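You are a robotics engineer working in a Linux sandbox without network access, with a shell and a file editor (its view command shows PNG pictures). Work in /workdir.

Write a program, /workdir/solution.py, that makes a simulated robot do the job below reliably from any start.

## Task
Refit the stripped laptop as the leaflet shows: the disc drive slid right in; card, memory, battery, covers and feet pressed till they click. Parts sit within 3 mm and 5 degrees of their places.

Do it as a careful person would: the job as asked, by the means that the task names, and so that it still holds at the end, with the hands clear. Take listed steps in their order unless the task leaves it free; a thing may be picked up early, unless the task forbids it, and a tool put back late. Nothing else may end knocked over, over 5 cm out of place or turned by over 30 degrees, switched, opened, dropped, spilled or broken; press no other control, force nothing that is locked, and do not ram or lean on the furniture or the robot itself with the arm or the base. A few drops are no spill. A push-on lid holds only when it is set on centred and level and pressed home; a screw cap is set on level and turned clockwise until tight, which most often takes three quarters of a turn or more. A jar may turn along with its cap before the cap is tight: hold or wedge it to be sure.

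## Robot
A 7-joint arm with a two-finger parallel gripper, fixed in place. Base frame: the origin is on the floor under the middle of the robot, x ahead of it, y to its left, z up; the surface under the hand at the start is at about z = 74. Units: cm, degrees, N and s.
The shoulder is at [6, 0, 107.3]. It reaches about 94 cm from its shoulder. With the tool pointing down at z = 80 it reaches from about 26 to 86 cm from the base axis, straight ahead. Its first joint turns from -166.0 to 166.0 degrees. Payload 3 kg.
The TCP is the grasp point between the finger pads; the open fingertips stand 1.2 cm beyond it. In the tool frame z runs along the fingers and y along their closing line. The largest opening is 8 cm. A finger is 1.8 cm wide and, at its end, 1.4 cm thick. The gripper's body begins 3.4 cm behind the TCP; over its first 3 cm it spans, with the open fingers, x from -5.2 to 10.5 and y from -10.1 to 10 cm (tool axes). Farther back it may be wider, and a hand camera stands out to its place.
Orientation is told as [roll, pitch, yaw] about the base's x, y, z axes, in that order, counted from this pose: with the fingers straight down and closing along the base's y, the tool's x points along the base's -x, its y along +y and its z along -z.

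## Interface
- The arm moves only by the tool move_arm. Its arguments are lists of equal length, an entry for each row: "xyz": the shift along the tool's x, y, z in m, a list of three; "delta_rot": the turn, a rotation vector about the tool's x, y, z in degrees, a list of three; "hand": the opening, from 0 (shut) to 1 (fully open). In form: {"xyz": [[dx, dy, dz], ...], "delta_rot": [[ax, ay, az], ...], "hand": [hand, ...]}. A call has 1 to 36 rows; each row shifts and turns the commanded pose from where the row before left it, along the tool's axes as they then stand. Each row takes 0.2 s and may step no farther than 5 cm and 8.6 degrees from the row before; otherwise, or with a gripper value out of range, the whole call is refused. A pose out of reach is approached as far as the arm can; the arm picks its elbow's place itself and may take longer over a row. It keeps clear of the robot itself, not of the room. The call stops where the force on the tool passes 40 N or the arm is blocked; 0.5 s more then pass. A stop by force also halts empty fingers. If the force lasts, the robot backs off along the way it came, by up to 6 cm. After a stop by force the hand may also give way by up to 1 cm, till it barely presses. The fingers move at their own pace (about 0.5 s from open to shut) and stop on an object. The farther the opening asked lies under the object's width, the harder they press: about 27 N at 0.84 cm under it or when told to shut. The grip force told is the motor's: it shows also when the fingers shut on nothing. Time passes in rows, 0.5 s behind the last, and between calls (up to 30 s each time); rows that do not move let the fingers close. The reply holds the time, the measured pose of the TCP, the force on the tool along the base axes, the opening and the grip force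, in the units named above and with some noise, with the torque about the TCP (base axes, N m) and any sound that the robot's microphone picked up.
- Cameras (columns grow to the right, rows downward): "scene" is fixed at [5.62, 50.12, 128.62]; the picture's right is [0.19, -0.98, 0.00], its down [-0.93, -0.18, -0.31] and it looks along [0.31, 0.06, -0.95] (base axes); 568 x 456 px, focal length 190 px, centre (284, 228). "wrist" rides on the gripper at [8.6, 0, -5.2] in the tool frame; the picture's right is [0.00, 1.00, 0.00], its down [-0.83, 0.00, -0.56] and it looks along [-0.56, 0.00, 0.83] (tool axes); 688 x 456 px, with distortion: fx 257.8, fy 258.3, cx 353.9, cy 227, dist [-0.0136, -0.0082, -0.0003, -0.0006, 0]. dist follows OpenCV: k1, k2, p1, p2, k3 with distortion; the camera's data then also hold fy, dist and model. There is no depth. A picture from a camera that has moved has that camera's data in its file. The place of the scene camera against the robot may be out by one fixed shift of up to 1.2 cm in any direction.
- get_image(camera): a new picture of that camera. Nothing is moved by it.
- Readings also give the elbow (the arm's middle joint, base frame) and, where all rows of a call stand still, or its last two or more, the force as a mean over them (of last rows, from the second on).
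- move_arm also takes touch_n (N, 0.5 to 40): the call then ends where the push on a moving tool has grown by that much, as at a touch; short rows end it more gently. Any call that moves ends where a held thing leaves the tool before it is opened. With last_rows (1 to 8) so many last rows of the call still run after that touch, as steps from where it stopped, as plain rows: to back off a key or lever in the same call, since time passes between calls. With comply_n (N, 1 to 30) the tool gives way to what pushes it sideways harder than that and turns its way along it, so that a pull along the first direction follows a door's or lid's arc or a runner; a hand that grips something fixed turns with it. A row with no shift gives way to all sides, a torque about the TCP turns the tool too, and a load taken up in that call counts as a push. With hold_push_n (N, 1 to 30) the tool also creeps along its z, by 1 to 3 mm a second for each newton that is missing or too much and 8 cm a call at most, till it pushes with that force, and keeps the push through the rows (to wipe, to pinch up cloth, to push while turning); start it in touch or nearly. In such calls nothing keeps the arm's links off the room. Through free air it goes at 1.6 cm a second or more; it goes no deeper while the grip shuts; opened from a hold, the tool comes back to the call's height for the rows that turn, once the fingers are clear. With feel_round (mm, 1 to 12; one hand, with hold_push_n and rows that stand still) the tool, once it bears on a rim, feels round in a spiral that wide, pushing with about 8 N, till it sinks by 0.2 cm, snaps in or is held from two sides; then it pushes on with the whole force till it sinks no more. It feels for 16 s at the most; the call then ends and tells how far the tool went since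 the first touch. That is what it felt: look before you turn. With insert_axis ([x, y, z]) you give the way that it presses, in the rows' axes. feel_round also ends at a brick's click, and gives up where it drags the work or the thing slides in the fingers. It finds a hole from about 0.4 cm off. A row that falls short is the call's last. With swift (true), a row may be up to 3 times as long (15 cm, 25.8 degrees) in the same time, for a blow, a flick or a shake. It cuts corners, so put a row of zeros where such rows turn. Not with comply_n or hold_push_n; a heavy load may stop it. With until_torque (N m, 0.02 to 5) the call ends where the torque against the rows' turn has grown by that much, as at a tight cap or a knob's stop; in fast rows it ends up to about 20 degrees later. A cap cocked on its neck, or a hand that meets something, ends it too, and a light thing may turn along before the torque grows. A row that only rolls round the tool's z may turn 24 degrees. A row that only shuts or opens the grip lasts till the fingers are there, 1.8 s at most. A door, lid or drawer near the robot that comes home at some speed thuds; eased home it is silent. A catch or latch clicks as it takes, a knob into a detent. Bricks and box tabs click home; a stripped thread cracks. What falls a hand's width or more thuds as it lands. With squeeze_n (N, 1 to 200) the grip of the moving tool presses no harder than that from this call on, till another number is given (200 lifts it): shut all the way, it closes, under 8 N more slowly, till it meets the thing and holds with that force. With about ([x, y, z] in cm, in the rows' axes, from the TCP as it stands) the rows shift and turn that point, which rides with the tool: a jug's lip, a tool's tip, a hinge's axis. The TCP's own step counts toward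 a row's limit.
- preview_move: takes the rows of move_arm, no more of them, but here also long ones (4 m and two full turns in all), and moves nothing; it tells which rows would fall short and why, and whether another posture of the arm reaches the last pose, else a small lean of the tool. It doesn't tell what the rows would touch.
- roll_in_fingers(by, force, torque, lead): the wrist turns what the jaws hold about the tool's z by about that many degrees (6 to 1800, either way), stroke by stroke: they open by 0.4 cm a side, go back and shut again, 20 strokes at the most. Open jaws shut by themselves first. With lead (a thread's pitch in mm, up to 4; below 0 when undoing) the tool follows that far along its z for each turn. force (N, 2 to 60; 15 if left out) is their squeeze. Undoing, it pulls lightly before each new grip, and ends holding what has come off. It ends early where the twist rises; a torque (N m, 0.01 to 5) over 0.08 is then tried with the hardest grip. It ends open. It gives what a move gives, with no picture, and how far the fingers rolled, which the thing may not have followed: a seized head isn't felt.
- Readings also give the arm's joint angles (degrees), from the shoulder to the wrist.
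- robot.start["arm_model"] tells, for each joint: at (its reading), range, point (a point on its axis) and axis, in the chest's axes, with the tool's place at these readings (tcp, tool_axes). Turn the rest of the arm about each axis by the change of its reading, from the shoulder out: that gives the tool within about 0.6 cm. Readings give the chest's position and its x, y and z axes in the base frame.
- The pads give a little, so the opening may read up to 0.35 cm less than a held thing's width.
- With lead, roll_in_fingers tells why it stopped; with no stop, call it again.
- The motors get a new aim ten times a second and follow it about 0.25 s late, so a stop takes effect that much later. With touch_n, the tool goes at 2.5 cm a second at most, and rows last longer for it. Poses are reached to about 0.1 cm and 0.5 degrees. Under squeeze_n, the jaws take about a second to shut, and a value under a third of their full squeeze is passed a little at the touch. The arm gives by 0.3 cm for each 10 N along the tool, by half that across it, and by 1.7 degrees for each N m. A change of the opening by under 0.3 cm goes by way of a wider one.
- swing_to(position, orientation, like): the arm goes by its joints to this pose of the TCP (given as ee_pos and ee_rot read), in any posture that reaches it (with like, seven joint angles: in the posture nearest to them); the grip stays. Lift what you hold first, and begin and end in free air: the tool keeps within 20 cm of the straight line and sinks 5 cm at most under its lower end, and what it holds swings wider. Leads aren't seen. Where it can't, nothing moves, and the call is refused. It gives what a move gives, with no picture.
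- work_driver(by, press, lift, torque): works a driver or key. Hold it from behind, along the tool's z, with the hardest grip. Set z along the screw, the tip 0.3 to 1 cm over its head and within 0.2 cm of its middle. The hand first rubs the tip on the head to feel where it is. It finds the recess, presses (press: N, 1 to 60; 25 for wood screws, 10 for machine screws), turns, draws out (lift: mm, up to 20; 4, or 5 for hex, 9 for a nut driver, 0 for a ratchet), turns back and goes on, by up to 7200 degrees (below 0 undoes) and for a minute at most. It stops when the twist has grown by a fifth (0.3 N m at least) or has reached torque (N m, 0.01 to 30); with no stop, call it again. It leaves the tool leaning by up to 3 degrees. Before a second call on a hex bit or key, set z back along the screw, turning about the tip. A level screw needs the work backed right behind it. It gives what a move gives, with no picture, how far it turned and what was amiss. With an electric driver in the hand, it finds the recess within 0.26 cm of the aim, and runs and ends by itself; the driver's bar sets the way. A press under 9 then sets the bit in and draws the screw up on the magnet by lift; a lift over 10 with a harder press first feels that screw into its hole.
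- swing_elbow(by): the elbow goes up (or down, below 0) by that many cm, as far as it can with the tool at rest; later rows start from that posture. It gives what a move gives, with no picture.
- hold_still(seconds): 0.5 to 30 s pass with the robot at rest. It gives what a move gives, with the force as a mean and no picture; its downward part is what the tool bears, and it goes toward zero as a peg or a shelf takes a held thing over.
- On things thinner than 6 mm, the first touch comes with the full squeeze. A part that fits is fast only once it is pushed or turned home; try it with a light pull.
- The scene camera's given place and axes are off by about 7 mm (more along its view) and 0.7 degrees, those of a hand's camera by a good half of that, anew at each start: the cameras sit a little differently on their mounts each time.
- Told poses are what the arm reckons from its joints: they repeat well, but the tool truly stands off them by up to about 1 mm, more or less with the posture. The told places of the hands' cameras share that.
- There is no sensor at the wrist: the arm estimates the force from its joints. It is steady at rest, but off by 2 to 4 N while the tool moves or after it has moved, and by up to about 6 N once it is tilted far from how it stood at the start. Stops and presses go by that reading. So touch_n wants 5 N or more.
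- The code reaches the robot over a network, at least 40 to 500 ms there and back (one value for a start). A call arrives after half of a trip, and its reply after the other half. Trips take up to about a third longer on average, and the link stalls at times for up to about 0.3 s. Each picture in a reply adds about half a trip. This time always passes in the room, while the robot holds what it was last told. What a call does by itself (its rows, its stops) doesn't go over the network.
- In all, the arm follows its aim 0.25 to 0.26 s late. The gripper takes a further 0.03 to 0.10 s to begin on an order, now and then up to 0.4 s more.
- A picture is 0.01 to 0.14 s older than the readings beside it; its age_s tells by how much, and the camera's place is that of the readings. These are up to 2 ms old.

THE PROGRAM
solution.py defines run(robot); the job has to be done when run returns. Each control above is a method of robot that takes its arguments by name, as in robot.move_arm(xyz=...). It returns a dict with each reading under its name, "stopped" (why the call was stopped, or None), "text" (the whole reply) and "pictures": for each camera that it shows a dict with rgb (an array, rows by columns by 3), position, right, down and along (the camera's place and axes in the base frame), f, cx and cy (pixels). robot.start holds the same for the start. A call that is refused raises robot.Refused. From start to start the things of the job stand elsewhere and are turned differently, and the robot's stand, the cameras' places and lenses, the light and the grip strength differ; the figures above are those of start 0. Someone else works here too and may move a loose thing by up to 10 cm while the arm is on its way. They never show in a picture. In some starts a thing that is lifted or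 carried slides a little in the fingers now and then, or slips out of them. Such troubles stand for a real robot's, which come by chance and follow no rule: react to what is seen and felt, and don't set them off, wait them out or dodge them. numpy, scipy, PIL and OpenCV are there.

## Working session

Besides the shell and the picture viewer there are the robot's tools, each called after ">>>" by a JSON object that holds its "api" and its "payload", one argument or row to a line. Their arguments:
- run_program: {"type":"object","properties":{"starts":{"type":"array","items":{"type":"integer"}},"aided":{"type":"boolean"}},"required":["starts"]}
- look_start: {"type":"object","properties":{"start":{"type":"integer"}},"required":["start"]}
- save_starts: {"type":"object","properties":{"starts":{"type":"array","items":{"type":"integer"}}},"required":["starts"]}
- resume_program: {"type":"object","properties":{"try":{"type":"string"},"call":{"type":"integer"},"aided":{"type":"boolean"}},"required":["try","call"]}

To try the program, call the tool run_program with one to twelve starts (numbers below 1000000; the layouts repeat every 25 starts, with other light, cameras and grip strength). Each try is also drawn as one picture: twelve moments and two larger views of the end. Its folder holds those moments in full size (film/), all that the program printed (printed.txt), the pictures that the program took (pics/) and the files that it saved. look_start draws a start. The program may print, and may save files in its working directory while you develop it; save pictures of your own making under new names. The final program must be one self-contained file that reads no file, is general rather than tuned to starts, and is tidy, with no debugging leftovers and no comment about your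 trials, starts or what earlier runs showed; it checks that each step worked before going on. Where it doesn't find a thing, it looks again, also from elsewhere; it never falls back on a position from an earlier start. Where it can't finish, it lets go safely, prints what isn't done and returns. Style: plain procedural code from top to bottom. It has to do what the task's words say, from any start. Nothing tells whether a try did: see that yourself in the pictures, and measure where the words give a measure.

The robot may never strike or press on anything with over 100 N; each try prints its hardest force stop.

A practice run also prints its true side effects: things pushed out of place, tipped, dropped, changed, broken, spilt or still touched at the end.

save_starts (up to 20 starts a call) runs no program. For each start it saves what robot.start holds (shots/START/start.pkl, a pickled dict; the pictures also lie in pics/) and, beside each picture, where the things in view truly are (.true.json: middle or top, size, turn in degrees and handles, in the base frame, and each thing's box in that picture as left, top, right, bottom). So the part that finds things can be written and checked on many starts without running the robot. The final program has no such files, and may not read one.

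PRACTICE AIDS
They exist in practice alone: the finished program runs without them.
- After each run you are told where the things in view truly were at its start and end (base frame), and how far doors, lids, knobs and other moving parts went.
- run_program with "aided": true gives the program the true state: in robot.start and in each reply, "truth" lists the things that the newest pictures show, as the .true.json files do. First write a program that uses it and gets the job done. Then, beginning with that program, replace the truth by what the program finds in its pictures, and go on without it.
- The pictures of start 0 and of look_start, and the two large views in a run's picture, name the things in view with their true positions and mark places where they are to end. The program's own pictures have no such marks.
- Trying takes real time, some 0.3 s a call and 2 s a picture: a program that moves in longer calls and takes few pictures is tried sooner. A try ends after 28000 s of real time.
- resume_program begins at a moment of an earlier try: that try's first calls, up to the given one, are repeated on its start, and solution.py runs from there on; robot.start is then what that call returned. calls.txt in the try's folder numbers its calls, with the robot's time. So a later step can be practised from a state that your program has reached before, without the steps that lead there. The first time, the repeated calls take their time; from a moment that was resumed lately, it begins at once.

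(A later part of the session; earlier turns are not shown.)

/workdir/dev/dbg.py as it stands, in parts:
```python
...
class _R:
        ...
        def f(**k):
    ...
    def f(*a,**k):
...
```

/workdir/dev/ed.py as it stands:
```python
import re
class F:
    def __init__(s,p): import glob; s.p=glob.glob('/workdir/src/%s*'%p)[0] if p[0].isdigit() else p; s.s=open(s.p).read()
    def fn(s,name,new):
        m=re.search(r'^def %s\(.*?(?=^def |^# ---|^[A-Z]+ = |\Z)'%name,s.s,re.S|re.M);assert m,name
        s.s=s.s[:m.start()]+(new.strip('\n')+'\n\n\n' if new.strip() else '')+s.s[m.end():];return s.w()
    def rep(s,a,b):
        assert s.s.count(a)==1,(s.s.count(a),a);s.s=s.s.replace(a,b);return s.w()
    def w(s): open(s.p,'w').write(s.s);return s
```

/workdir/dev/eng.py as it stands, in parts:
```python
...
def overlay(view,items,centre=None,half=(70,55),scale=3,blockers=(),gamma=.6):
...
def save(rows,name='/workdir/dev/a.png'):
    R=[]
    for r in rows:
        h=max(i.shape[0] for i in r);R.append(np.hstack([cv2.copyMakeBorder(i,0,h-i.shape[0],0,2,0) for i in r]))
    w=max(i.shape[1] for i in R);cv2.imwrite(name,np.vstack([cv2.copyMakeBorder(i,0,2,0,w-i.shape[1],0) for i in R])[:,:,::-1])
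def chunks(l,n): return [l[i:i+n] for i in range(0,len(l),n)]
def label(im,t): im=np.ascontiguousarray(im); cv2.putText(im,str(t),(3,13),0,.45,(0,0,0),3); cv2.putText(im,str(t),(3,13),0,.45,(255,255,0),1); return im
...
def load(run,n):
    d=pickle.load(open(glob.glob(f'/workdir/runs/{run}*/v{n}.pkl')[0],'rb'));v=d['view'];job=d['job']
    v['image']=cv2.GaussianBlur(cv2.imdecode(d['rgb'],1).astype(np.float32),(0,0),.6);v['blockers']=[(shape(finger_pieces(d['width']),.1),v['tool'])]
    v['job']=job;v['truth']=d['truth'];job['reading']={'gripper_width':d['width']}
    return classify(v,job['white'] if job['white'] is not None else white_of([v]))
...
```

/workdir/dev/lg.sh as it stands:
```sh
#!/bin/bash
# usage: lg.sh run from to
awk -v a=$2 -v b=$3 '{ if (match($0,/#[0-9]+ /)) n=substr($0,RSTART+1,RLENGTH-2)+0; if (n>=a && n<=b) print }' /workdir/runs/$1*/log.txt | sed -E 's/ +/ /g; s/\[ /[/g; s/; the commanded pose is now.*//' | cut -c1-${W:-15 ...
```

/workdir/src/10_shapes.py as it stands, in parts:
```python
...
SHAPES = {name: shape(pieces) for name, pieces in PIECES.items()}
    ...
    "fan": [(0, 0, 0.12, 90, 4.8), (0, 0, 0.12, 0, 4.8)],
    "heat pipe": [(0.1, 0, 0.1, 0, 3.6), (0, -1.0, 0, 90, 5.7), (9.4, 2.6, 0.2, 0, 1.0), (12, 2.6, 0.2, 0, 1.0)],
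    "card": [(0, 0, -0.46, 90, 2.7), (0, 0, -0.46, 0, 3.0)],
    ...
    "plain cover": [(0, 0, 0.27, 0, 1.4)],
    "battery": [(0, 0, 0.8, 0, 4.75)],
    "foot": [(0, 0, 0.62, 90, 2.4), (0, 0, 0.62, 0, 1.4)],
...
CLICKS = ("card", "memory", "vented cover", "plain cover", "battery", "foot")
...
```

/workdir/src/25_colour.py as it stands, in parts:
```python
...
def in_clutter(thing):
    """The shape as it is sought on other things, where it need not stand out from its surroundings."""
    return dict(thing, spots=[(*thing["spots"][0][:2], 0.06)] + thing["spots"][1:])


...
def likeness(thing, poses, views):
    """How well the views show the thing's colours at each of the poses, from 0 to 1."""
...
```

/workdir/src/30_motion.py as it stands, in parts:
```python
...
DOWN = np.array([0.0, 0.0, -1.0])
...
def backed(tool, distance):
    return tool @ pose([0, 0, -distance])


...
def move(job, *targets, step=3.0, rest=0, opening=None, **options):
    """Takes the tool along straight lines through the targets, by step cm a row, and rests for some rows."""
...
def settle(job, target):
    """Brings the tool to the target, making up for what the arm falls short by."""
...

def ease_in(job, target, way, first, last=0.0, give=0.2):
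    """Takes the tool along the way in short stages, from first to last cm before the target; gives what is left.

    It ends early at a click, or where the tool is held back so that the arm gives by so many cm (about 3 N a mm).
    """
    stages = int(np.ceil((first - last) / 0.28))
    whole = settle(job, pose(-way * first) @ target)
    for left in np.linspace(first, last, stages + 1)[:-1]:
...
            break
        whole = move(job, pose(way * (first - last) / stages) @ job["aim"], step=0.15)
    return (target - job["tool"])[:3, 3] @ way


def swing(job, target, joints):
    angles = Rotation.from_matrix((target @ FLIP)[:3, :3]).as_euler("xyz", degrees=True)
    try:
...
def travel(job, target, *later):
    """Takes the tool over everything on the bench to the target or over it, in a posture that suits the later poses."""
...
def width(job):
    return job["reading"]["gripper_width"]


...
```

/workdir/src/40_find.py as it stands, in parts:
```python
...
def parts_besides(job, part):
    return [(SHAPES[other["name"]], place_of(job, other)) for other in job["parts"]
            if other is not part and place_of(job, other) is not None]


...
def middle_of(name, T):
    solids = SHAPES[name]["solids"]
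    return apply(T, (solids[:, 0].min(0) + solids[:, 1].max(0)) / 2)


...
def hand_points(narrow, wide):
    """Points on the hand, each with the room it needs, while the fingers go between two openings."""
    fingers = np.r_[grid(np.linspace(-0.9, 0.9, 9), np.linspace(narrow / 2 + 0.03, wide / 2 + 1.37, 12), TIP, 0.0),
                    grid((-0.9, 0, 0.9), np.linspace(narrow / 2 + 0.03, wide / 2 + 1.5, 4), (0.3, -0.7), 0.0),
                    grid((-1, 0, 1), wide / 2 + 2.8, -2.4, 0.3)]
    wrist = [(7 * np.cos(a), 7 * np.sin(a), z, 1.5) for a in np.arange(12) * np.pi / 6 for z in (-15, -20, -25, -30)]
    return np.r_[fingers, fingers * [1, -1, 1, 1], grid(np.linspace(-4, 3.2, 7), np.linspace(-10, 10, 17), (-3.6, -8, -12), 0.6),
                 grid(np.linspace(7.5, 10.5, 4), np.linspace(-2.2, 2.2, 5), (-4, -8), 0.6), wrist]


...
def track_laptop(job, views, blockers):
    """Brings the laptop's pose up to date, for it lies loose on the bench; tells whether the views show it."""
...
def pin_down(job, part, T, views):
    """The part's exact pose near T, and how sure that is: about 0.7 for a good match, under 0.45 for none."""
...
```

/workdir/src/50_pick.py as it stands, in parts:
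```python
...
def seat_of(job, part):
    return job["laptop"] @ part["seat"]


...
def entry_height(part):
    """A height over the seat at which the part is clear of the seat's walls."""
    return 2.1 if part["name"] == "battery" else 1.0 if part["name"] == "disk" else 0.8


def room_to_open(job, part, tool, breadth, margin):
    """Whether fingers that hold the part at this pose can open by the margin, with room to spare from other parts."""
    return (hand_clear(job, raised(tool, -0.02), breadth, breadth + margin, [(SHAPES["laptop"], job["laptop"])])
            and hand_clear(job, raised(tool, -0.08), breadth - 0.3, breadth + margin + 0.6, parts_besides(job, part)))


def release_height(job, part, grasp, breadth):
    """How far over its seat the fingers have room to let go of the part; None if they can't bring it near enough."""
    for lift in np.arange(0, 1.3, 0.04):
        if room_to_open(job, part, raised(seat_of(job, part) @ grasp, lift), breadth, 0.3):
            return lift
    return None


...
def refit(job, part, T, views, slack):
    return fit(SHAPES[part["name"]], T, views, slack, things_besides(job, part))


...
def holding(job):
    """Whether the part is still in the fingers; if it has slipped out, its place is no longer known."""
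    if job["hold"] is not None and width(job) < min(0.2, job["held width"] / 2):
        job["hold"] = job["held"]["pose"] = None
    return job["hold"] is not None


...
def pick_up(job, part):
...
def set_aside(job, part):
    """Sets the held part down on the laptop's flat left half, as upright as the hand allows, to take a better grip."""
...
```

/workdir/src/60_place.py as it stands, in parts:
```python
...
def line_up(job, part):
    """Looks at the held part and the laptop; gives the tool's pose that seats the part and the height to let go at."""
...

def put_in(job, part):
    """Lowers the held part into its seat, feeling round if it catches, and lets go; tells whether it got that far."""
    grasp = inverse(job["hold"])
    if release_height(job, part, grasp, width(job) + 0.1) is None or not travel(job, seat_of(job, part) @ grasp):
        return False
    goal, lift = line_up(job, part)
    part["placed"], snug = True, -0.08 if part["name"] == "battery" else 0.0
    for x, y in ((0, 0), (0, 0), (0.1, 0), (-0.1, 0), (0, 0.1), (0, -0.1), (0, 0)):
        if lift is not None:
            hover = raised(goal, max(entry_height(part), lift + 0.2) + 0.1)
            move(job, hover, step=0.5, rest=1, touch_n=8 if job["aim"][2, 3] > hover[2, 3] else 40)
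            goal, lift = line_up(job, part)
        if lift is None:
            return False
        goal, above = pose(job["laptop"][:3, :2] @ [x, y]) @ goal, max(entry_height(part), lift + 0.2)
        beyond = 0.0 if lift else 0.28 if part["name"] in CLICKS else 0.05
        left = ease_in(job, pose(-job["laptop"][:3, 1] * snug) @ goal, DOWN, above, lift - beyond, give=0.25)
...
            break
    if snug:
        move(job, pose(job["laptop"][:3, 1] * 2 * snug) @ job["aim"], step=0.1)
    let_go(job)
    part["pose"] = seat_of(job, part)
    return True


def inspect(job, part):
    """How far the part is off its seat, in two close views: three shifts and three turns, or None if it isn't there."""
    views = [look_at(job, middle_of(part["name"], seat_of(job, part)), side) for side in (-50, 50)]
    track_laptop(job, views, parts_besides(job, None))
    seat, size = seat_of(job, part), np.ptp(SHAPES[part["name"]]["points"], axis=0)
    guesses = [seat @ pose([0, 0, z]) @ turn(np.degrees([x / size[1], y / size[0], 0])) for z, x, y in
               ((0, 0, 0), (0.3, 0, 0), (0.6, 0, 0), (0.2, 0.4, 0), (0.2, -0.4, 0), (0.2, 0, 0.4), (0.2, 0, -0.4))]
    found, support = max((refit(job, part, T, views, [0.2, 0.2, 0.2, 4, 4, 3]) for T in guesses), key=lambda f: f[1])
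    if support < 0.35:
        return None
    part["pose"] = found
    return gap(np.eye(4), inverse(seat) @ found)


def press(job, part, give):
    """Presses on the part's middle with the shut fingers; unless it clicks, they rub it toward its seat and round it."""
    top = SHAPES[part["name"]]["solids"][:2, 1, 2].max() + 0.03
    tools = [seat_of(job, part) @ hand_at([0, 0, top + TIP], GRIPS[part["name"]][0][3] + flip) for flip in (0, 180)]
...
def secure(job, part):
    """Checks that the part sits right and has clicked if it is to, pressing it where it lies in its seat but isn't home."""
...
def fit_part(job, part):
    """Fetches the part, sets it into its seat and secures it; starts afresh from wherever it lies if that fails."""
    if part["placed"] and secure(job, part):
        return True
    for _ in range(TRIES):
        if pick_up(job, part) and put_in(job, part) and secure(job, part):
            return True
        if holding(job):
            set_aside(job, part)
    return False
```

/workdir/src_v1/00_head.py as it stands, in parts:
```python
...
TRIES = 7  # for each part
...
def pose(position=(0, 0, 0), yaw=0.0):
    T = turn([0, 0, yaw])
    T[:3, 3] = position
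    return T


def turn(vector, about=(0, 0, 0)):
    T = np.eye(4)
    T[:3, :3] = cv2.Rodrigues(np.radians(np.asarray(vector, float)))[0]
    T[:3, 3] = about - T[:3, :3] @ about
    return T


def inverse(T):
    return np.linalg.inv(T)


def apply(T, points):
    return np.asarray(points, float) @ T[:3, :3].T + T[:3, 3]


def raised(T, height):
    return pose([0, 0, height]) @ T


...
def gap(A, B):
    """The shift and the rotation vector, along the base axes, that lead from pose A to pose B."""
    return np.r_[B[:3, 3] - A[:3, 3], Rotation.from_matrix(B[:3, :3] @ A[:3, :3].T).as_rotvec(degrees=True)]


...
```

```bash
cd /workdir && ls runs/023_start4/v{?,??}.pkl | xargs -n1 basename | tr '\n' ' ' | cut -c1-80; cat > dev/t1.py <<'E'
exec(open('/workdir/dev/eng.py').read())
fs=sorted(int(f.split('/v')[-1][:-4]) for f in glob.glob('/workdir/runs/023_start4/v*.pkl'))
out=[]
for n in (min(fs,key=lambda k:abs(k-137)),473,490,493):
    v=load('023_start4',n);out.append(label(overlay(v,[],apply(v['job']['laptop'],[0,8.5,2.5]),half=(220,110),scale=1.55,gamma=.5),n))
save(chunks(out,2))
E
python3 dev/t1.py; W=140 dev/lg.sh 023_start4 548 577 | grep  "#\|ease" | cut -c1-100 | tail -22
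```

```text
v11.pkl v15.pkl v18.pkl v2.pkl v21.pkl v24.pkl v28.pkl v32.pkl v35.pkl v39.pkl v
 #553 mo t752 [0.06 9.1 5.73 0.5 -0. 179.97] F [-0.4 -1.4 -2.4] w 4.67
 #554 mo t753 [0.04 9.11 5.51 0.5 -0. 179.97] F [-0.3 -0.8 -2.1] w 4.67
 #555 mo t754 [0.04 9.12 5.23 0.5 -0. 179.97] F [-0.5 -1.1 -2.3] w 4.67
 #556 mo t755 [0.02 9.09 5.07 0.4 0. 179.97] F [-0.2 1.1 0.4] w 4.67
 #557 mo t756 [0.04 9.1 4.81 0.6 0. 179.97] F [-0.3 -0.3 0.8] w 4.67
 #558 mo t757 [0.05 9.09 4.54 0.6 0. 179.97] F [0.1 -0.9 1.2] w 4.67
 ease_in [0.03 9.1 3.9 0.58 -0.17 -179.84] (2.1, np.float64(0.56)) left 0.64
 #559 mo t758 [0.06 8.99 4.5 0.3 -0. 179.87] F [0.7 2.1 0.6] w 4.67
 #560 mo t760 [0.06 8.99 4.51 0.3 0. 179.97] F [-0.1 -1.2 0.9] w 6.28
 #561 mo t762 [0.04 8.94 6.63 0.7 -0.1 179.97] F [-0.8 0.1 0. ] w 6.28
 #562 mo t762 [0.07 8.92 7.53 0.7 -0.1 179.97] F [-0.5 1.2 -0.3] w 6.28
 #564 mo t767 [0.01 9.05 7.5 0. -0.1 48.47] F [-0.9 0.2 1.4] w 7.98
 #567 mo t771 [0.06 9.04 7.49 0.2 -0. 148.27] F [-0.8 -0.4 -0.5] w 7.98
 #570 mo t778 [0. 9.04 7.52 -0.3 -0.2 -0.05] F [0. -0.4 0.2] w 0.0
 #571 mo t779 [0. 9.01 5.58 -0.3 -0.2 -0.05] F [-0.8 -0.3 1.6] w 0.0
 #572 mo t780 [0.03 9.02 5.33 -0.3 -0.2 -0.05] F [-0.9 0.2 1.2] w 0.0
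 #573 mo t781 [0. 9.01 5.13 -0.2 -0.2 -0.05] F [-1.1 1.1 1.5] w 0.0
 #574 mo t782 [-0. 9.03 4.99 -0.1 -0.1 -0.05] F [-0.4 1.6 6.3] w 0.0
 #575 mo t783 [-0. 9.05 4.93 0.1 -0.1 -0.05] F [-0.8 -0.5 8.4] w 0.0
 #576 mo t784 [0.03 9.05 4.59 0.1 -0.1 -0.05] F [-0.7 -0.1 8.1] w 0.0 ('heard', 'snap')
 ease_in [-0.01 9. 4.47 0. 0. 0. ] (np.float64(1.1212433489613005), -0.45, 0.45) left 0.12
 #577 mo t786 [0. 8.9 6.78 -0.1 -0.2 -0.05] F [-0.1 -0.3 -0.9] w 0.0
```

View /workdir/dev/a.png

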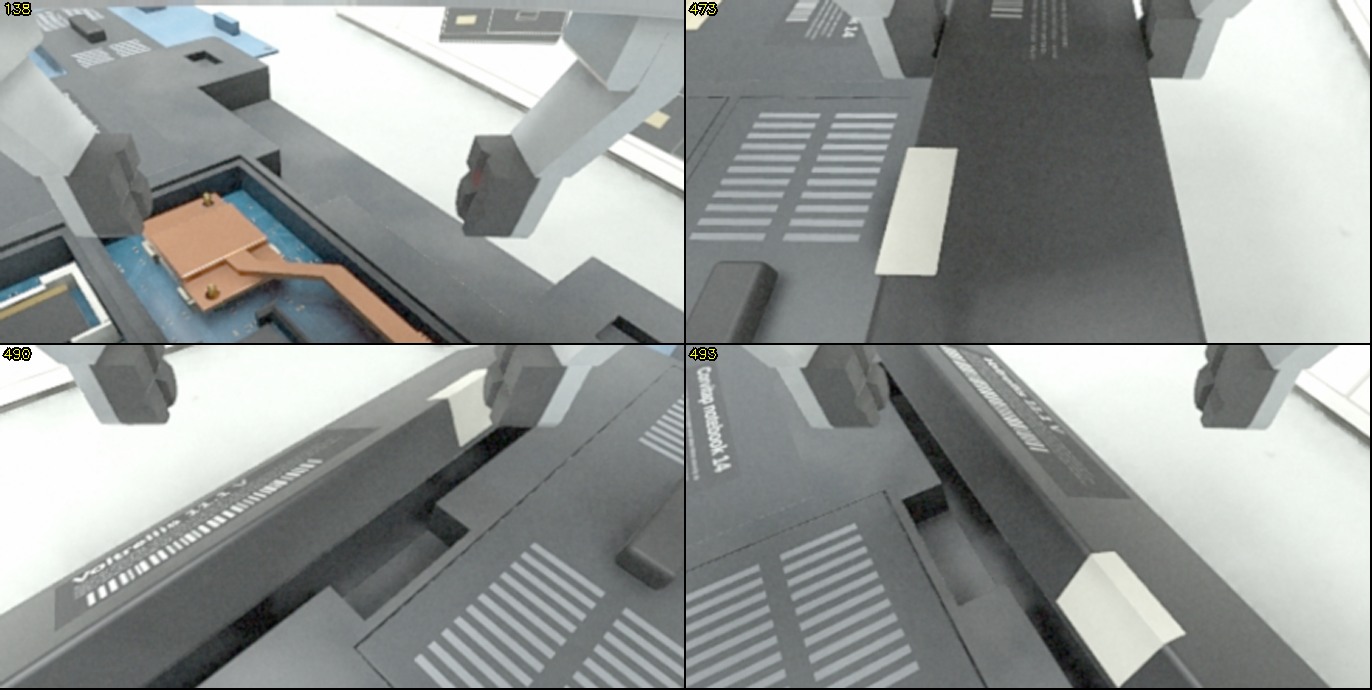

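```bash
cd /workdir && python3 - <<'E'
exec(open('dev/ed.py').read())
f=F('10')
f.rep('"heat pipe": [(0.1, 0, 0.1, 0, 3.6)','"heat pipe": [(0.3, 0, 0.33, 0, 3.6)').rep('"battery": [(0, 0, 0.8, 0, 4.75)]','"battery": [(0, 0, 0.93, 0, 4.75)]')
f=F('40')
f.rep("wide / 2 + 1.37, 12)","wide / 2 + 1.47, 12)").rep("wide / 2 + 1.5, 4)","wide / 2 + 1.55, 4)")
f=F('50')
f.fn('let_go','''
def let_go(job, shift=(0, 0, 0)):
    """Eases off, opens the fingers as far as they have room and draws them off, less open if they catch on something."""
    if job["aim"][2, 3] < job["tool"][2, 3] - 0.15:
        move(job, raised(job["aim"], job["tool"][2, 3] - job["aim"][2, 3] - 0.08), step=0.3)
    held, place = width(job), pose(shift) @ job["aim"]
    margins = [margin for margin in (0.7, 1.1, 1.6) if room_to_open(job, job["held"], raised(job["tool"], 0.06), held + 0.1, margin)]
    for margin, limit in ((max(margins, default=0.4), 8), (0.2, 40)):
        move(job, place, step=0.5, rest=2, opening=held + margin)
        if move(job, backed(place, 2.2), step=0.5, touch_n=limit):
            break
    job["hold"] = None
''')
f=F('60')
f.fn('put_in','''
def put_in(job, part):
    """Lowers the held part into its seat, feeling round if it catches, and lets go; tells whether it got that far."""
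    grasp = inverse(job["hold"])
    if release_height(job, part, grasp, width(job) + 0.1) is None or not travel(job, seat_of(job, part) @ grasp):
        return False
    goal, lift = line_up(job, part)
    for x, y in ((0, 0), (0, 0), (0.1, 0), (-0.1, 0), (0, 0.1), (0, -0.1), (0, 0)):
        if lift is not None:
            hover = raised(goal, max(entry_height(part), lift + 0.2) + 0.1)
            move(job, hover, step=0.5, rest=1, touch_n=8 if job["aim"][2, 3] > hover[2, 3] else 40)
            goal, lift = line_up(job, part)
        if lift is None:
            return False
        part["placed"], goal = True, pose(job["laptop"][:3, :2] @ [x, y]) @ goal
        left = ease_in(job, goal, DOWN, max(entry_height(part), lift + 0.2), lift, give=0.25)
        if part["clicked"] or left < max(lift + 0.14, entry_height(part) - 0.7) or not holding(job):
            break
    if part["name"] in CLICKS and lift < entry_height(part) / 4 and not part["clicked"] and holding(job):
        ease_in(job, goal, DOWN, None, -0.3, give=0.6 if part["name"] == "battery" else 0.3)
    let_go(job, 0.12 * job["laptop"][:3, 1] * (part["name"] == "battery"))
    part["pose"] = seat_of(job, part)
    return True
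''')
f.rep('''        left = ease_in(job, goal, DOWN, max(entry_height(part), lift + 0.2), lift, give=0.25)
''','''        beyond = 0.28 if part["name"] in CLICKS and not lift else 0.0
        left = ease_in(job, goal, DOWN, max(entry_height(part), lift + 0.2), lift - beyond, give=0.25)
''')
f.rep('''    if part["name"] in CLICKS and lift < entry_height(part) / 4 and not part["clicked"] and holding(job):
        ease_in(job, goal, DOWN, None, -0.3, give=0.6 if part["name"] == "battery" else 0.3)
    let_go(job, 0.12 * job["laptop"][:3, 1] * (part["name"] == "battery"))
''','''    if part["name"] == "battery" and 0 < lift < 0.6 and left < 0.9 and not part["clicked"]:
        ease_in(job, goal, DOWN, None, -0.25, give=0.6)
    let_go(job, 0.12 * job["laptop"][:3, 1] * (part["name"] == "battery" and part["clicked"]))
''')
f.fn('inspect','''
def inspect(job, part):
    """How far the part is off its seat, in two close views: three shifts and three turns, or None if it isn't there."""
    views = [look_at(job, middle_of(part["name"], seat_of(job, part)), side) for side in (-50, 50)]
    track_laptop(job, views, parts_besides(job, None))
    thing, seat = in_clutter(SHAPES[part["name"]]), seat_of(job, part)
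    size = np.ptp(thing["points"], axis=0)
    guesses = [seat @ pose([0, 0, z]) @ turn(np.degrees([x / size[1], y / size[0], 0])) for z, x, y in
               ((0, 0, 0), (0.3, 0, 0), (0.6, 0, 0), (0.2, 0.4, 0), (0.2, -0.4, 0), (0.2, 0, 0.4), (0.2, 0, -0.4))]
    fits = [refit(job, part, T, views, [0.2, 0.2, 0.2, 4, 4, 3]) for T in guesses + [pin_down(job, part, seat, views)[0]]]
    colours = likeness(thing, np.array([T for T, _ in fits]), views)
    found, support = fits[np.argmax([support for _, support in fits] + colours)]
    if support < 0.35:
        return None
    part["pose"] = found
    return gap(np.eye(4), inverse(seat) @ found)
''')
f.s+='''
def park_battery(job, part):
    """Lays the battery into its open bay a little behind its seat, to be taken by its top edges and pressed home."""
    seat = part["seat"]
    part["seat"] = pose([0, 0.9, 0]) @ seat
    for _ in range(TRIES):
        if pick_up(job, part) and put_in(job, part):
            break
        if holding(job):
            set_aside(job, part)
    part.update(seat=seat, placed=False)


''';f.w()
f.rep('''    if part["placed"] and secure(job, part):
        return True
''','''    if part["name"] == "battery" and not part["placed"]:
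        park_battery(job, part)
    if part["placed"] and secure(job, part):
        return True
''')
f=F('30')
f.fn('ease_in','''
def ease_in(job, target, way, first, last=0.0, give=0.2):
    """Takes the tool along the way in short stages, from first (or where it is) to last cm before the target.

    It ends early at a click, or where the tool is held back so that the arm gives by so many cm (about 3 N a mm).
    It tells how far is left to the target.
    """
    whole = first is None or settle(job, pose(-way * first) @ target)
    first = (target - job["aim"])[:3, 3] @ way if first is None else first
    stages = max(1, int(np.ceil((first - last) / 0.28)))
    for left in np.linspace(first, last, stages + 1)[:-1]:
        if not whole or (target - job["tool"])[:3, 3] @ way > left + give or job["reading"].get("heard"):
            break
        whole = move(job, pose(way * (first - last) / stages) @ job["aim"], step=0.15)
    return (target - job["tool"])[:3, 3] @ way
''')
E
cat > dev/ins.py <<'E'
exec(open('/workdir/dev/eng.py').read())
# usage: ins.py run index n1 n2
vs=[load(sys.argv[1],n) for n in sys.argv[3:]];job=vs[-1]['job'];part=job['parts'][int(sys.argv[2])];it=iter(vs)
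def look_at(*a):return next(it)
print(inspect(job,part))
save([[overlay(v,[(SHAPES[part['name']],part['pose'])],part['pose'][:3,3],half=(110,80),scale=3) for v in vs[:3]]])
E
python3 dev/ins.py 023_start4 10 490 493; python3 dev/ins.py 023_start4 10 510 513; grep -A14 "^parts" runs/023_start4/log.txt | tail -3; W=110 dev/lg.sh 023_start4 577 690 | grep "pin foot.*0\.[5-9].)\|search\|locate" | cut -c1-100 | head -20;  W=110 dev/lg.sh 023_start4 30 36 | grep "pin foot.*0\.[4-9].)"
```

```text
None
[-0.04  0.59  0.   -1.09  0.03 -0.17]
   foot [15.26 16.39 -0.01 -0.08 -0.06 43.67] 
   foot [  55.35   13.06    0.2     0.03    0.01 -157.45]
===== 0 processor call 35
locate foot
 search foot [57.35 41.41 81.52]
 pin foot ([5.69 16.95 -0.07 -0.44 -0.04 -137.18],0.79) (v593,v598)
 -> search True
 pin foot ([5.71 16.91 -0.05 -0.47 0.05 -137.24],0.73) (v604,v609)
-> locate True
locate foot
 search foot [80.38 10.33 81.52]
 pin foot ([23.82 5.43 0.06 -0.02 -0.11 176.5 ],0.68) (v652,v655)
 -> search True
 pin foot ([24.07 5.39 0.18 -0.05 -0. 175.95],0.68) (v659,v662)
-> locate True
 pin foot ([15.26 16.39 -0.01 -0.08 -0.06 43.67],0.72) 
 pin foot ([55.35 13.06 0.2 0.03 0.01 -157.45],0.50) 
 pin foot ([28.54 -21.5 1.16 0.28 90.2 90.58],0.50) 
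```

```bash
cd /workdir && wc -l src/*.py && cat src/00_head.py src/10_shapes.py
```

```text
   70 src/00_head.py
  221 src/10_shapes.py
   96 src/20_vision.py
  165 src/25_colour.py
  311 src/30_motion.py
  232 src/40_find.py
  177 src/50_pick.py
  109 src/60_place.py
   83 src/70_drive.py
   16 src/90_run.py
 1480 total
"""Refits the stripped laptop in the order of its leaflet.

Lengths are in cm, angles in degrees, and poses are 4 x 4 matrices in the base frame. The laptop's frame lies on the
bench under its middle, with x to the right and y toward the battery bay, as in the leaflet's view from above. A part's
frame lies in its underside and has the laptop's axes once the part is fitted.
"""
import cv2
import numpy as np
from scipy.spatial.transform import Rotation

BENCH = 74.0  # the height of the bench, roughly
TRIES = 7  # for each part


# ---------------------------------------------------------------- poses

def pose(position=(0, 0, 0), yaw=0.0):
    T = turn([0, 0, yaw])
    T[:3, 3] = position
    return T


def turn(vector, about=(0, 0, 0)):
    T = np.eye(4)
    T[:3, :3] = cv2.Rodrigues(np.radians(np.asarray(vector, float)))[0]
    T[:3, 3] = about - T[:3, :3] @ about
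    return T


def inverse(T):
    return np.linalg.inv(T)


def apply(T, points):
    return np.asarray(points, float) @ T[:3, :3].T + T[:3, 3]


def raised(T, height):
    return pose([0, 0, height]) @ T


def wrap(angle, period=360.0):
    return (angle + period / 2) % period - period / 2


def yaw_of(T):
    return np.degrees(np.arctan2(T[1, 0] - T[0, 1], T[0, 0] + T[1, 1]))


def tilt_of(T):
    return np.degrees(np.arccos(np.clip(T[2, 2], -1, 1)))


def gap(A, B):
    """The shift and the rotation vector, along the base axes, that lead from pose A to pose B."""
    return np.r_[B[:3, 3] - A[:3, 3], Rotation.from_matrix(B[:3, :3] @ A[:3, :3].T).as_rotvec(degrees=True)]


def moved(T, step):
    return pose(step[:3]) @ turn(step[3:], T[:3, 3]) @ T


def length(vector):
    return float(np.linalg.norm(vector))


def grid(*ticks):
    return np.stack(np.meshgrid(*ticks), -1).reshape(-1, len(ticks))


# ---------------------------------------------------------------- shapes

COLOURS = ("dark", "print", "light", "metal", "green", "gold", "copper", "blue", "grey")


def rectangle(x0, x1, y0, y1):
    return [(x0, y0), (x1, y0), (x1, y1), (x0, y1)]


def circle(x, y, radius):
    return [(x + radius * np.cos(a), y + radius * np.sin(a)) for a in np.arange(20) * np.pi / 10]


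def line(*points):
    return [("edge", a, b) for a, b in zip(points, points[1:])]


def outline(corners, z):
    return line(*[(x, y, z) for x, y in corners + corners[:1]])


def paint(corners, z, colour):
    return [("face", corners, z, colour)] if colour else []


def patch(corners, z, colour):
    return outline(corners, z) + paint(corners, z, colour)


def solid(x0, x1, y0, y1, z0, z1):
    return [("solid", (min(x0, x1), min(y0, y1), z0), (max(x0, x1), max(y0, y1), z1))]


def box(x0, x1, y0, y1, z0, z1, colour):
    corners = rectangle(x0, x1, y0, y1)
    uprights = [("edge", (x, y, z0), (x, y, z1)) for x, y in corners if z1 - z0 > 0.7]
    return solid(x0, x1, y0, y1, z0, z1) + patch(corners, z1, colour) + outline(corners, z0) + uprights


def colour_spots(faces):
    """Groups of spots, round a thing and then on each of its colours as seen from above: points, colour and weight."""
    corners = np.concatenate([face[0] for face in faces])
    rim = float(np.clip(0.12 * np.ptp(corners, axis=0).min(), 0.6, 2.0))
    low, scale = corners.min(0) - 2 * rim, 12 / rim
    labels = np.zeros(((corners.max(0) + 2 * rim - low) * scale).astype(int)[::-1], np.uint8)
    for number, face in enumerate(faces):
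        cv2.fillPoly(labels, [np.round((face[0] - low) * scale).astype(np.int32)], number + 1)
    even = cv2.morphologyEx(labels, cv2.MORPH_GRADIENT, np.ones((3, 3))) == 0
    colours = np.array([-1] + [COLOURS.index(face[2]) for face in faces])[labels]
    heights = np.array([faces[0][1]] + [face[1] for face in faces])[labels]
    groups = []
    for colour in np.unique(colours):
        y, x = np.nonzero(even & (colours == colour) & (cv2.dilate(labels, np.ones((25, 25))) > 0))
        points = np.c_[low + np.c_[x, y] / scale, heights[y, x]]
        groups.append((np.random.default_rng(0).permutation(points)[:int(np.clip(len(x) ** 0.5, 10, 48))], colour, len(x) ** 0.3))
    total = sum(weight for _, _, weight in groups[1:])
    return [(groups[0][0], COLOURS.index(faces[0][2]), 0.7)] + [(p, c, weight / total) for p, c, weight in groups[1:]]


def shape(pieces, spacing=0.2):
    """Points along a thing's edges, the boxes that make its bulk, and spots of its colours."""
    points, tangents, lines = [], [], []
    for number, (_, a, b) in enumerate(p for p in pieces if p[0] == "edge"):
        along = np.subtract(b, a)
        count = max(1, int(min(length(along) / spacing, 8 + length(along) / spacing / 3)))
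        points += [a + along * (i + 1) / (count + 1) for i in range(count)]
        tangents += [along / length(along)] * count
        lines += [number] * count
    faces = [p[1:] for p in pieces if p[0] == "face"]
    return {"points": np.array(points).reshape(-1, 3), "tangents": np.array(tangents).reshape(-1, 3),
            "lines": np.array(lines, int), "spots": colour_spots(faces) if faces else None,
            "solids": np.array([p[1:] for p in pieces if p[0] == "solid"], float).reshape(-1, 2, 3)}


def laptop_pieces():
    top, ledge = 3.2, 2.95
    pieces = paint(rectangle(-16.7, 16.7, -11.4, 11.4), top, "dark") + solid(-16.66, 16.66, -11.38, 11.38, 0, 1.38)
    pieces += line((-16.67, -10.4, top), (-16.67, 10.4, top)) + line((16.67, -10.4, top), (16.67, 10.4, top))
    pieces += line((-15.7, -11.38, top), (15.7, -11.38, top)) + line((-10.2, 11.38, 1.38), (10.2, 11.38, 1.38))
    pieces += solid(-16.66, -2.9, -11.38, 5.2, 1, top) + solid(16.1, 16.66, -11.38, 5.2, 1, top)
    pieces += line(*[(-16.67, y, z) for y, z in ((-10.05, 1.47), (-10.05, 2.85), (2.85, 2.85), (2.85, 1.47), (-10.05, 1.47))])
    pieces += solid(-2.9, 16.1, -11.1, 4.9, 1, 1.7) + solid(-1.26, 2.86, -0.85, 3.25, 1, 1.96) + solid(4.65, 7.95, -2, 1.4, 1, 2.2)
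    pieces += solid(-2.9, -2.6, -11.1, 4.9, 1, ledge) + solid(15.8, 16.1, -11.1, 4.9, 1, ledge)
    for y0, y1, inner0, inner1 in ((-11.38, -11.1, -11.38, -10.8), (-2.9, -2.5, -3.2, -2.2), (4.9, 5.2, 4.6, 5.2)):
        pieces += solid(-2.9, 16.1, y0, y1, 1, top) + solid(-2.9, 16.1, inner0, inner1, 1, ledge)
    for s in (-1, 1):
        rim = [(15.7, 11.38), (10.25, 11.38), (10.25, 6.62), (2.2, 6.62), (2.2, 5.2), (0, 5.2)]
        pieces += line(*[(s * x, y, top) for x, y in rim])
        pieces += solid(s * 10.25, s * 16.66, 5.2, 11.38, 1, top) + solid(s * 2.2, s * 10.25, 5.2, 6.62, 1, top)
        pieces += outline(rectangle(s * 12.27, s * 14.73, 8.07, 9.53), top)
    for y0, y1 in ((-11.1, -2.9), (-2.5, 4.9)):
        pieces += outline(rectangle(-2.9, 16.1, y0, y1), top)
        pieces += patch(rectangle(-2.6, 15.8, y0 + 0.3, y1 - 0.3), ledge, "blue")
    pieces += patch(rectangle(-13.12, -7.3, -8.71, -6.47), 3.24, "light")
    pieces += patch(rectangle(-1.26, 2.86, -0.85, 3.25), 2.23, "light")
    pieces += patch(rectangle(5.2, 7.4, -1.5, 0.9), 2.2, "dark") + line((4.6, 1.47, 2.46), (8.0, 1.47, 2.46))
    for s in (-1, 1):
        pieces += solid(0.8 + s * 1.8, 0.8 + s * 2.06, -0.85, 3.25, 1.7, 2.23)
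        pieces += solid(4.6, 8.0, s * 1.57 - 0.3, s * 1.77 - 0.3, 1.7, 2.46)
        for t in (-1, 1):
            pieces += solid(0.8 + s * 1.1, 0.8 + s * 2.06, 1.2 + t * 1.8, 1.2 + t * 2.05, 1.7, 2.23)
            pieces += solid(6.3 + s * 1.42, 6.3 + s * 1.65, t * 1.05 - 0.3, t * 1.57 - 0.3, 1.7, 2.55)
    for x in (0.6, 5.2):
        pieces += patch(rectangle(x - 1.0, x + 1.3, -10.0, -4.0), 2.31, "dark") + solid(x - 1.8, x + 1.8, -10.5, -3.5, 1, 2.3)
        pieces += line((x - 1.33, -10, 2.32), (x - 1.33, -4, 2.32)) + line((x - 1.8, -8.7, 2.3), (x - 1.8, -5.3, 2.3))
        pieces += solid(x - 1.8, x + 1.8, -10.68, -10.45, 1.7, 2.75) + solid(x - 1.8, x + 1.8, -3.55, -3.32, 1.7, 2.75)
    pieces += patch(rectangle(8.4, 14.8, -9.3, -4.7), 2.06, "dark") + solid(7.42, 7.62, -9.9, -4.1, 1.7, 2.55)
    return pieces


def leaflet_pieces():
    """The leaflet's lowest row of pictures, in the plane of its sheet."""
    pieces = paint(rectangle(-21, 21, 0, 9.4), 0, "dark") + patch(rectangle(-21, 21, 0, 9.4), 0, "light")
    pieces += outline(rectangle(-20.1, -12.1, 0.85, 9.4), 0) + outline(rectangle(4.2, 20.2, 0.85, 9.4), 0)
    pieces += patch([(-18.2, 1.6), (-12.6, 3.2), (-14, 6.5), (-19.7, 4.9)], 0, "metal")
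    pieces += patch([(-7.3, 1.2), (1.5, 3.8), (-0.7, 8.7), (-9.5, 6.2)], 0, "dark")
    return pieces + patch(rectangle(7.2, 17.3, 1.3, 8.0), 0, "dark") + solid(-21.5, 21.5, -1, 12, -0.1, 0)


def memory_pieces():
    pieces = box(-1.5, 1.5, -3.38, 3.38, 0, 0.26, "green") + paint(rectangle(-1.5, -1.18, -3.23, 3.23), 0.27, "gold")
    pieces += line((-1.18, -3.2, 0.27), (-1.18, 3.2, 0.27))
    for x in (-0.53, 0.76):
        for y in (-2.4, -0.9, 0.9, 2.4):
            pieces += patch(rectangle(x - 0.46, x + 0.46, y - 0.62, y + 0.61), 0.31, "dark")
    return pieces


def pipe_pieces():
    tube = [(1.5, -0.45), (2.35, -0.45), (4.4, 2.15), (8.3, 2.15), (8.3, 3.05), (3.95, 3.05), (1.9, 0.45), (1.5, 0.45)]
    pieces = box(-2.85, 2.85, -1.79, 1.79, 0.56, 0.75, "copper") + solid(-1.5, 1.5, -1.75, 1.75, 0.55, 1.12)
    pieces += line(*[(x, y, 1.12) for x, y in [(1.5, 1.75), (-1.5, 1.75), (-1.5, -1.75), (1.5, -1.75)] + tube[:4]])
    pieces += line(*[(x, y, 1.12) for x, y in tube[4:] + [(1.5, 1.75)]]) + paint(tube, 1.12, "copper")
    pieces += line((4.4, 2.15, 0.88), (8.3, 2.15, 0.88)) + line((4.4, 3.05, 0.88), (8.3, 3.05, 0.88))
    pieces += solid(4.0, 8.3, 2.15, 3.05, 0.88, 1.12) + box(8.32, 13.08, 2.1, 3.08, 0.02, 1.15, "copper")
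    return pieces + outline(circle(-2.35, 1.2, 0.27)[::2], 0.75) + outline(circle(2.35, -1.2, 0.27)[::2], 0.75)


def cover_pieces(half, vented):
    pieces = box(-9.45, 9.45, -half, half, 0, 0.2, "dark") + solid(-2.3, 2.3, -0.62, 0.62, 0.2, 1.05)
    pieces += outline(rectangle(-2.35, 2.35, -0.65, 0.65), 1.05)
    for s in (-1, 1):
        if vented:
            for y0, y1 in ((-2.5, -0.3), (0.3, 2.5)):
                pieces += paint(rectangle(s * 3.4, s * 8.6, y0, y1), 0.22, "print")
                for x in np.arange(3.5, 8.6, 2.5):
                    pieces += outline(rectangle(s * x - 0.11, s * x + 0.11, y0, y1), 0.24)
        else:
            pieces += paint(rectangle(s * 4.0, s * 8.0, -0.32, 0.32), 0.22, "print")
            pieces += line((s * 7.4, 0.34, 0.22), (s * 3.96, 0.34, 0.22), (s * 3.96, -0.34, 0.22), (s * 7.4, -0.34, 0.22))
    return pieces


def finger_pieces(opening):
    """The fingers in the tool frame: the edges of their pads that face the camera, and their bulk."""
    pieces = solid(-3.2, 2.2, -10, 10, -6, -3.9)
    for s in (-1, 1):
        y = opening / 2
        pieces += line((0.9, s * (y + 0.3), 0.94), (0.9, s * (y + 0.85), 0.94))
        pieces += line((0.9, s * (y + 0.94), 0.75), (0.9, s * (y + 0.94), -0.55))
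        pieces += line((-0.9, s * (y + 0.35), -0.57), (-0.9, s * (y + 0.8), -0.57))
        pieces += solid(-0.95, 0.95, s * (y - 0.05), s * (y + 1.5), -0.75, 1.27)
        pieces += solid(-1.1, 1.1, s * (y + 0.7), s * (y + 2.8), -3.6, -0.6)
        pieces += solid(-1.1, 1.1, s * y, s * (y + 2.8), -3.6, -2.6)
    return pieces


PIECES = {
    "laptop": laptop_pieces(),
    "leaflet": leaflet_pieces(),
    "processor": box(-1.75, 1.75, -1.75, 1.75, 0, 0.31, "green")
    + patch(rectangle(-0.9, 0.9, -0.6, 0.6), 0.35, "metal")
    + patch([(-1.65, -1.65), (-0.79, -1.65), (-1.65, -0.79)], 0.33, "gold"),
    "fan": box(-2.36, 2.36, -2.36, 2.36, 0.05, 0.92, "dark") + paint(circle(0, 0, 1.9), 0.92, "print")
    + patch(circle(0, 0, 0.92), 1.02, "light"),
    "heat pipe": pipe_pieces(),
    "card": box(-1.35, 1.35, -1.5, 1.5, 0, 0.3, "green") + patch(rectangle(-1.1, 1.1, -0.78, 1.22), 0.32, "light")
    + paint(rectangle(-1.2, 1.2, -1.5, -1.2), 0.31, "gold") + line((-1.2, -1.2, 0.31), (1.2, -1.2, 0.31)),
    "memory": memory_pieces(),
    "disk": box(-3.89, 3.89, -2.69, 2.69, 0.04, 0.78, "metal") + patch(rectangle(-3.25, 2.35, -2.1, 2.1), 0.8, "light")
    + paint(rectangle(-2.9, 2.0, -1.8, 1.8), 0.8, "metal") + paint(rectangle(3.4, 3.9, -1.9, 1.9), 0.8, "dark")
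    + line((3.9, -1.9, 0.8), (3.4, -1.9, 0.8), (3.4, 1.9, 0.8), (3.9, 1.9, 0.8)),
    "drive": box(-6.08, 6.67, -6.38, 6.38, 0.02, 1.27, "metal") + box(-6.67, -6.1, -6.58, 6.58, 0, 1.4, "dark")
    + patch(rectangle(-2.6, 3.2, -3.92, 3.92), 1.3, "light") + paint(rectangle(-2.4, 2.8, -3.6, 3.6), 1.3, "metal")
    + patch(rectangle(0.44, 1.66, -3.58, 3.58), 1.3, "gold"),
    "vented cover": cover_pieces(3.65, True),
    "plain cover": cover_pieces(4.05, False),
    "battery": box(-10.15, 10.15, -2.3, 2.3, 0.05, 1.83, "dark") + paint(rectangle(-7.2, 0, -1.2, 1.4), 1.85, "print")
    + patch(rectangle(3.8, 6.2, -2.4, -1.5), 1.88, "light") + outline(rectangle(-7.18, -0.33, -1.3, -0.52), 1.88),
    "foot": paint(rectangle(-1.55, 1.55, -1.15, 1.15), 0.8, "grey") + box(-1.17, 1.17, -0.67, 0.67, 0.05, 1.54, None),
}
SHAPES = {name: shape(pieces) for name, pieces in PIECES.items()}

# The leaflet's steps: each part, and where its frame belongs in the laptop's.
STEPS = [("processor", (0.8, 1.2, 1.96)), ("fan", (11.4, 0.4, 1.7)), ("heat pipe", (0.8, 1.2, 1.7)),
         ("card", (6.3, -0.3, 2.2)), ("memory", (5.2, -7, 2.3)), ("memory", (0.6, -7, 2.3)),
         ("disk", (11.6, -7, 2.06)), ("drive", (-10.5, -3.6, 1.47)),
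         ("vented cover", (6.6, 1.2, 2.97)), ("plain cover", (6.6, -7, 2.97)), ("battery", (0, 9.02, 1.38)),
         ("foot", (13.5, 8.8, 2.72)), ("foot", (-13.5, 8.8, 2.72))]

# Where a part can be gripped, best first: x, y, height of the fingertips for a full grip, yaw of the hand, width there.
GRIPS = {
    "processor": [(0, 0, -0.47, 0, 3.5), (0, 0, -0.47, 90, 3.5)],
    "fan": [(0, 0, 0.12, 90, 4.8), (0, 0, 0.12, 0, 4.8)],
    "heat pipe": [(0.3, 0, 0.33, 0, 3.6), (0, -1.0, 0, 90, 5.7), (9.4, 2.6, 0.2, 0, 1.0), (12, 2.6, 0.2, 0, 1.0)],
    "card": [(0, 0, -0.46, 90, 2.7), (0, 0, -0.46, 0, 3.0)],
    "memory": [(0, 0, -0.48, 90, 3.0), (0, 0, -0.48, 0, 6.76)],
    "disk": [(0, 0, 0.05, 0, 5.4)],
    "vented cover": [(0, 0, 0.27, 0, 1.4)],
    "plain cover": [(0, 0, 0.27, 0, 1.4)],
    "battery": [(0, 0, 0.93, 0, 4.75)],
    "foot": [(0, 0, 0.62, 90, 2.4), (0, 0, 0.62, 0, 1.4)],
}

# The parts that click home.
CLICKS = ("card", "memory", "vented cover", "plain cover", "battery", "foot")

# The turn about its upright that leaves a part looking and fitting the same.
TURNS = {"fan": 90, "vented cover": 180, "plain cover": 180, "foot": 180}
```

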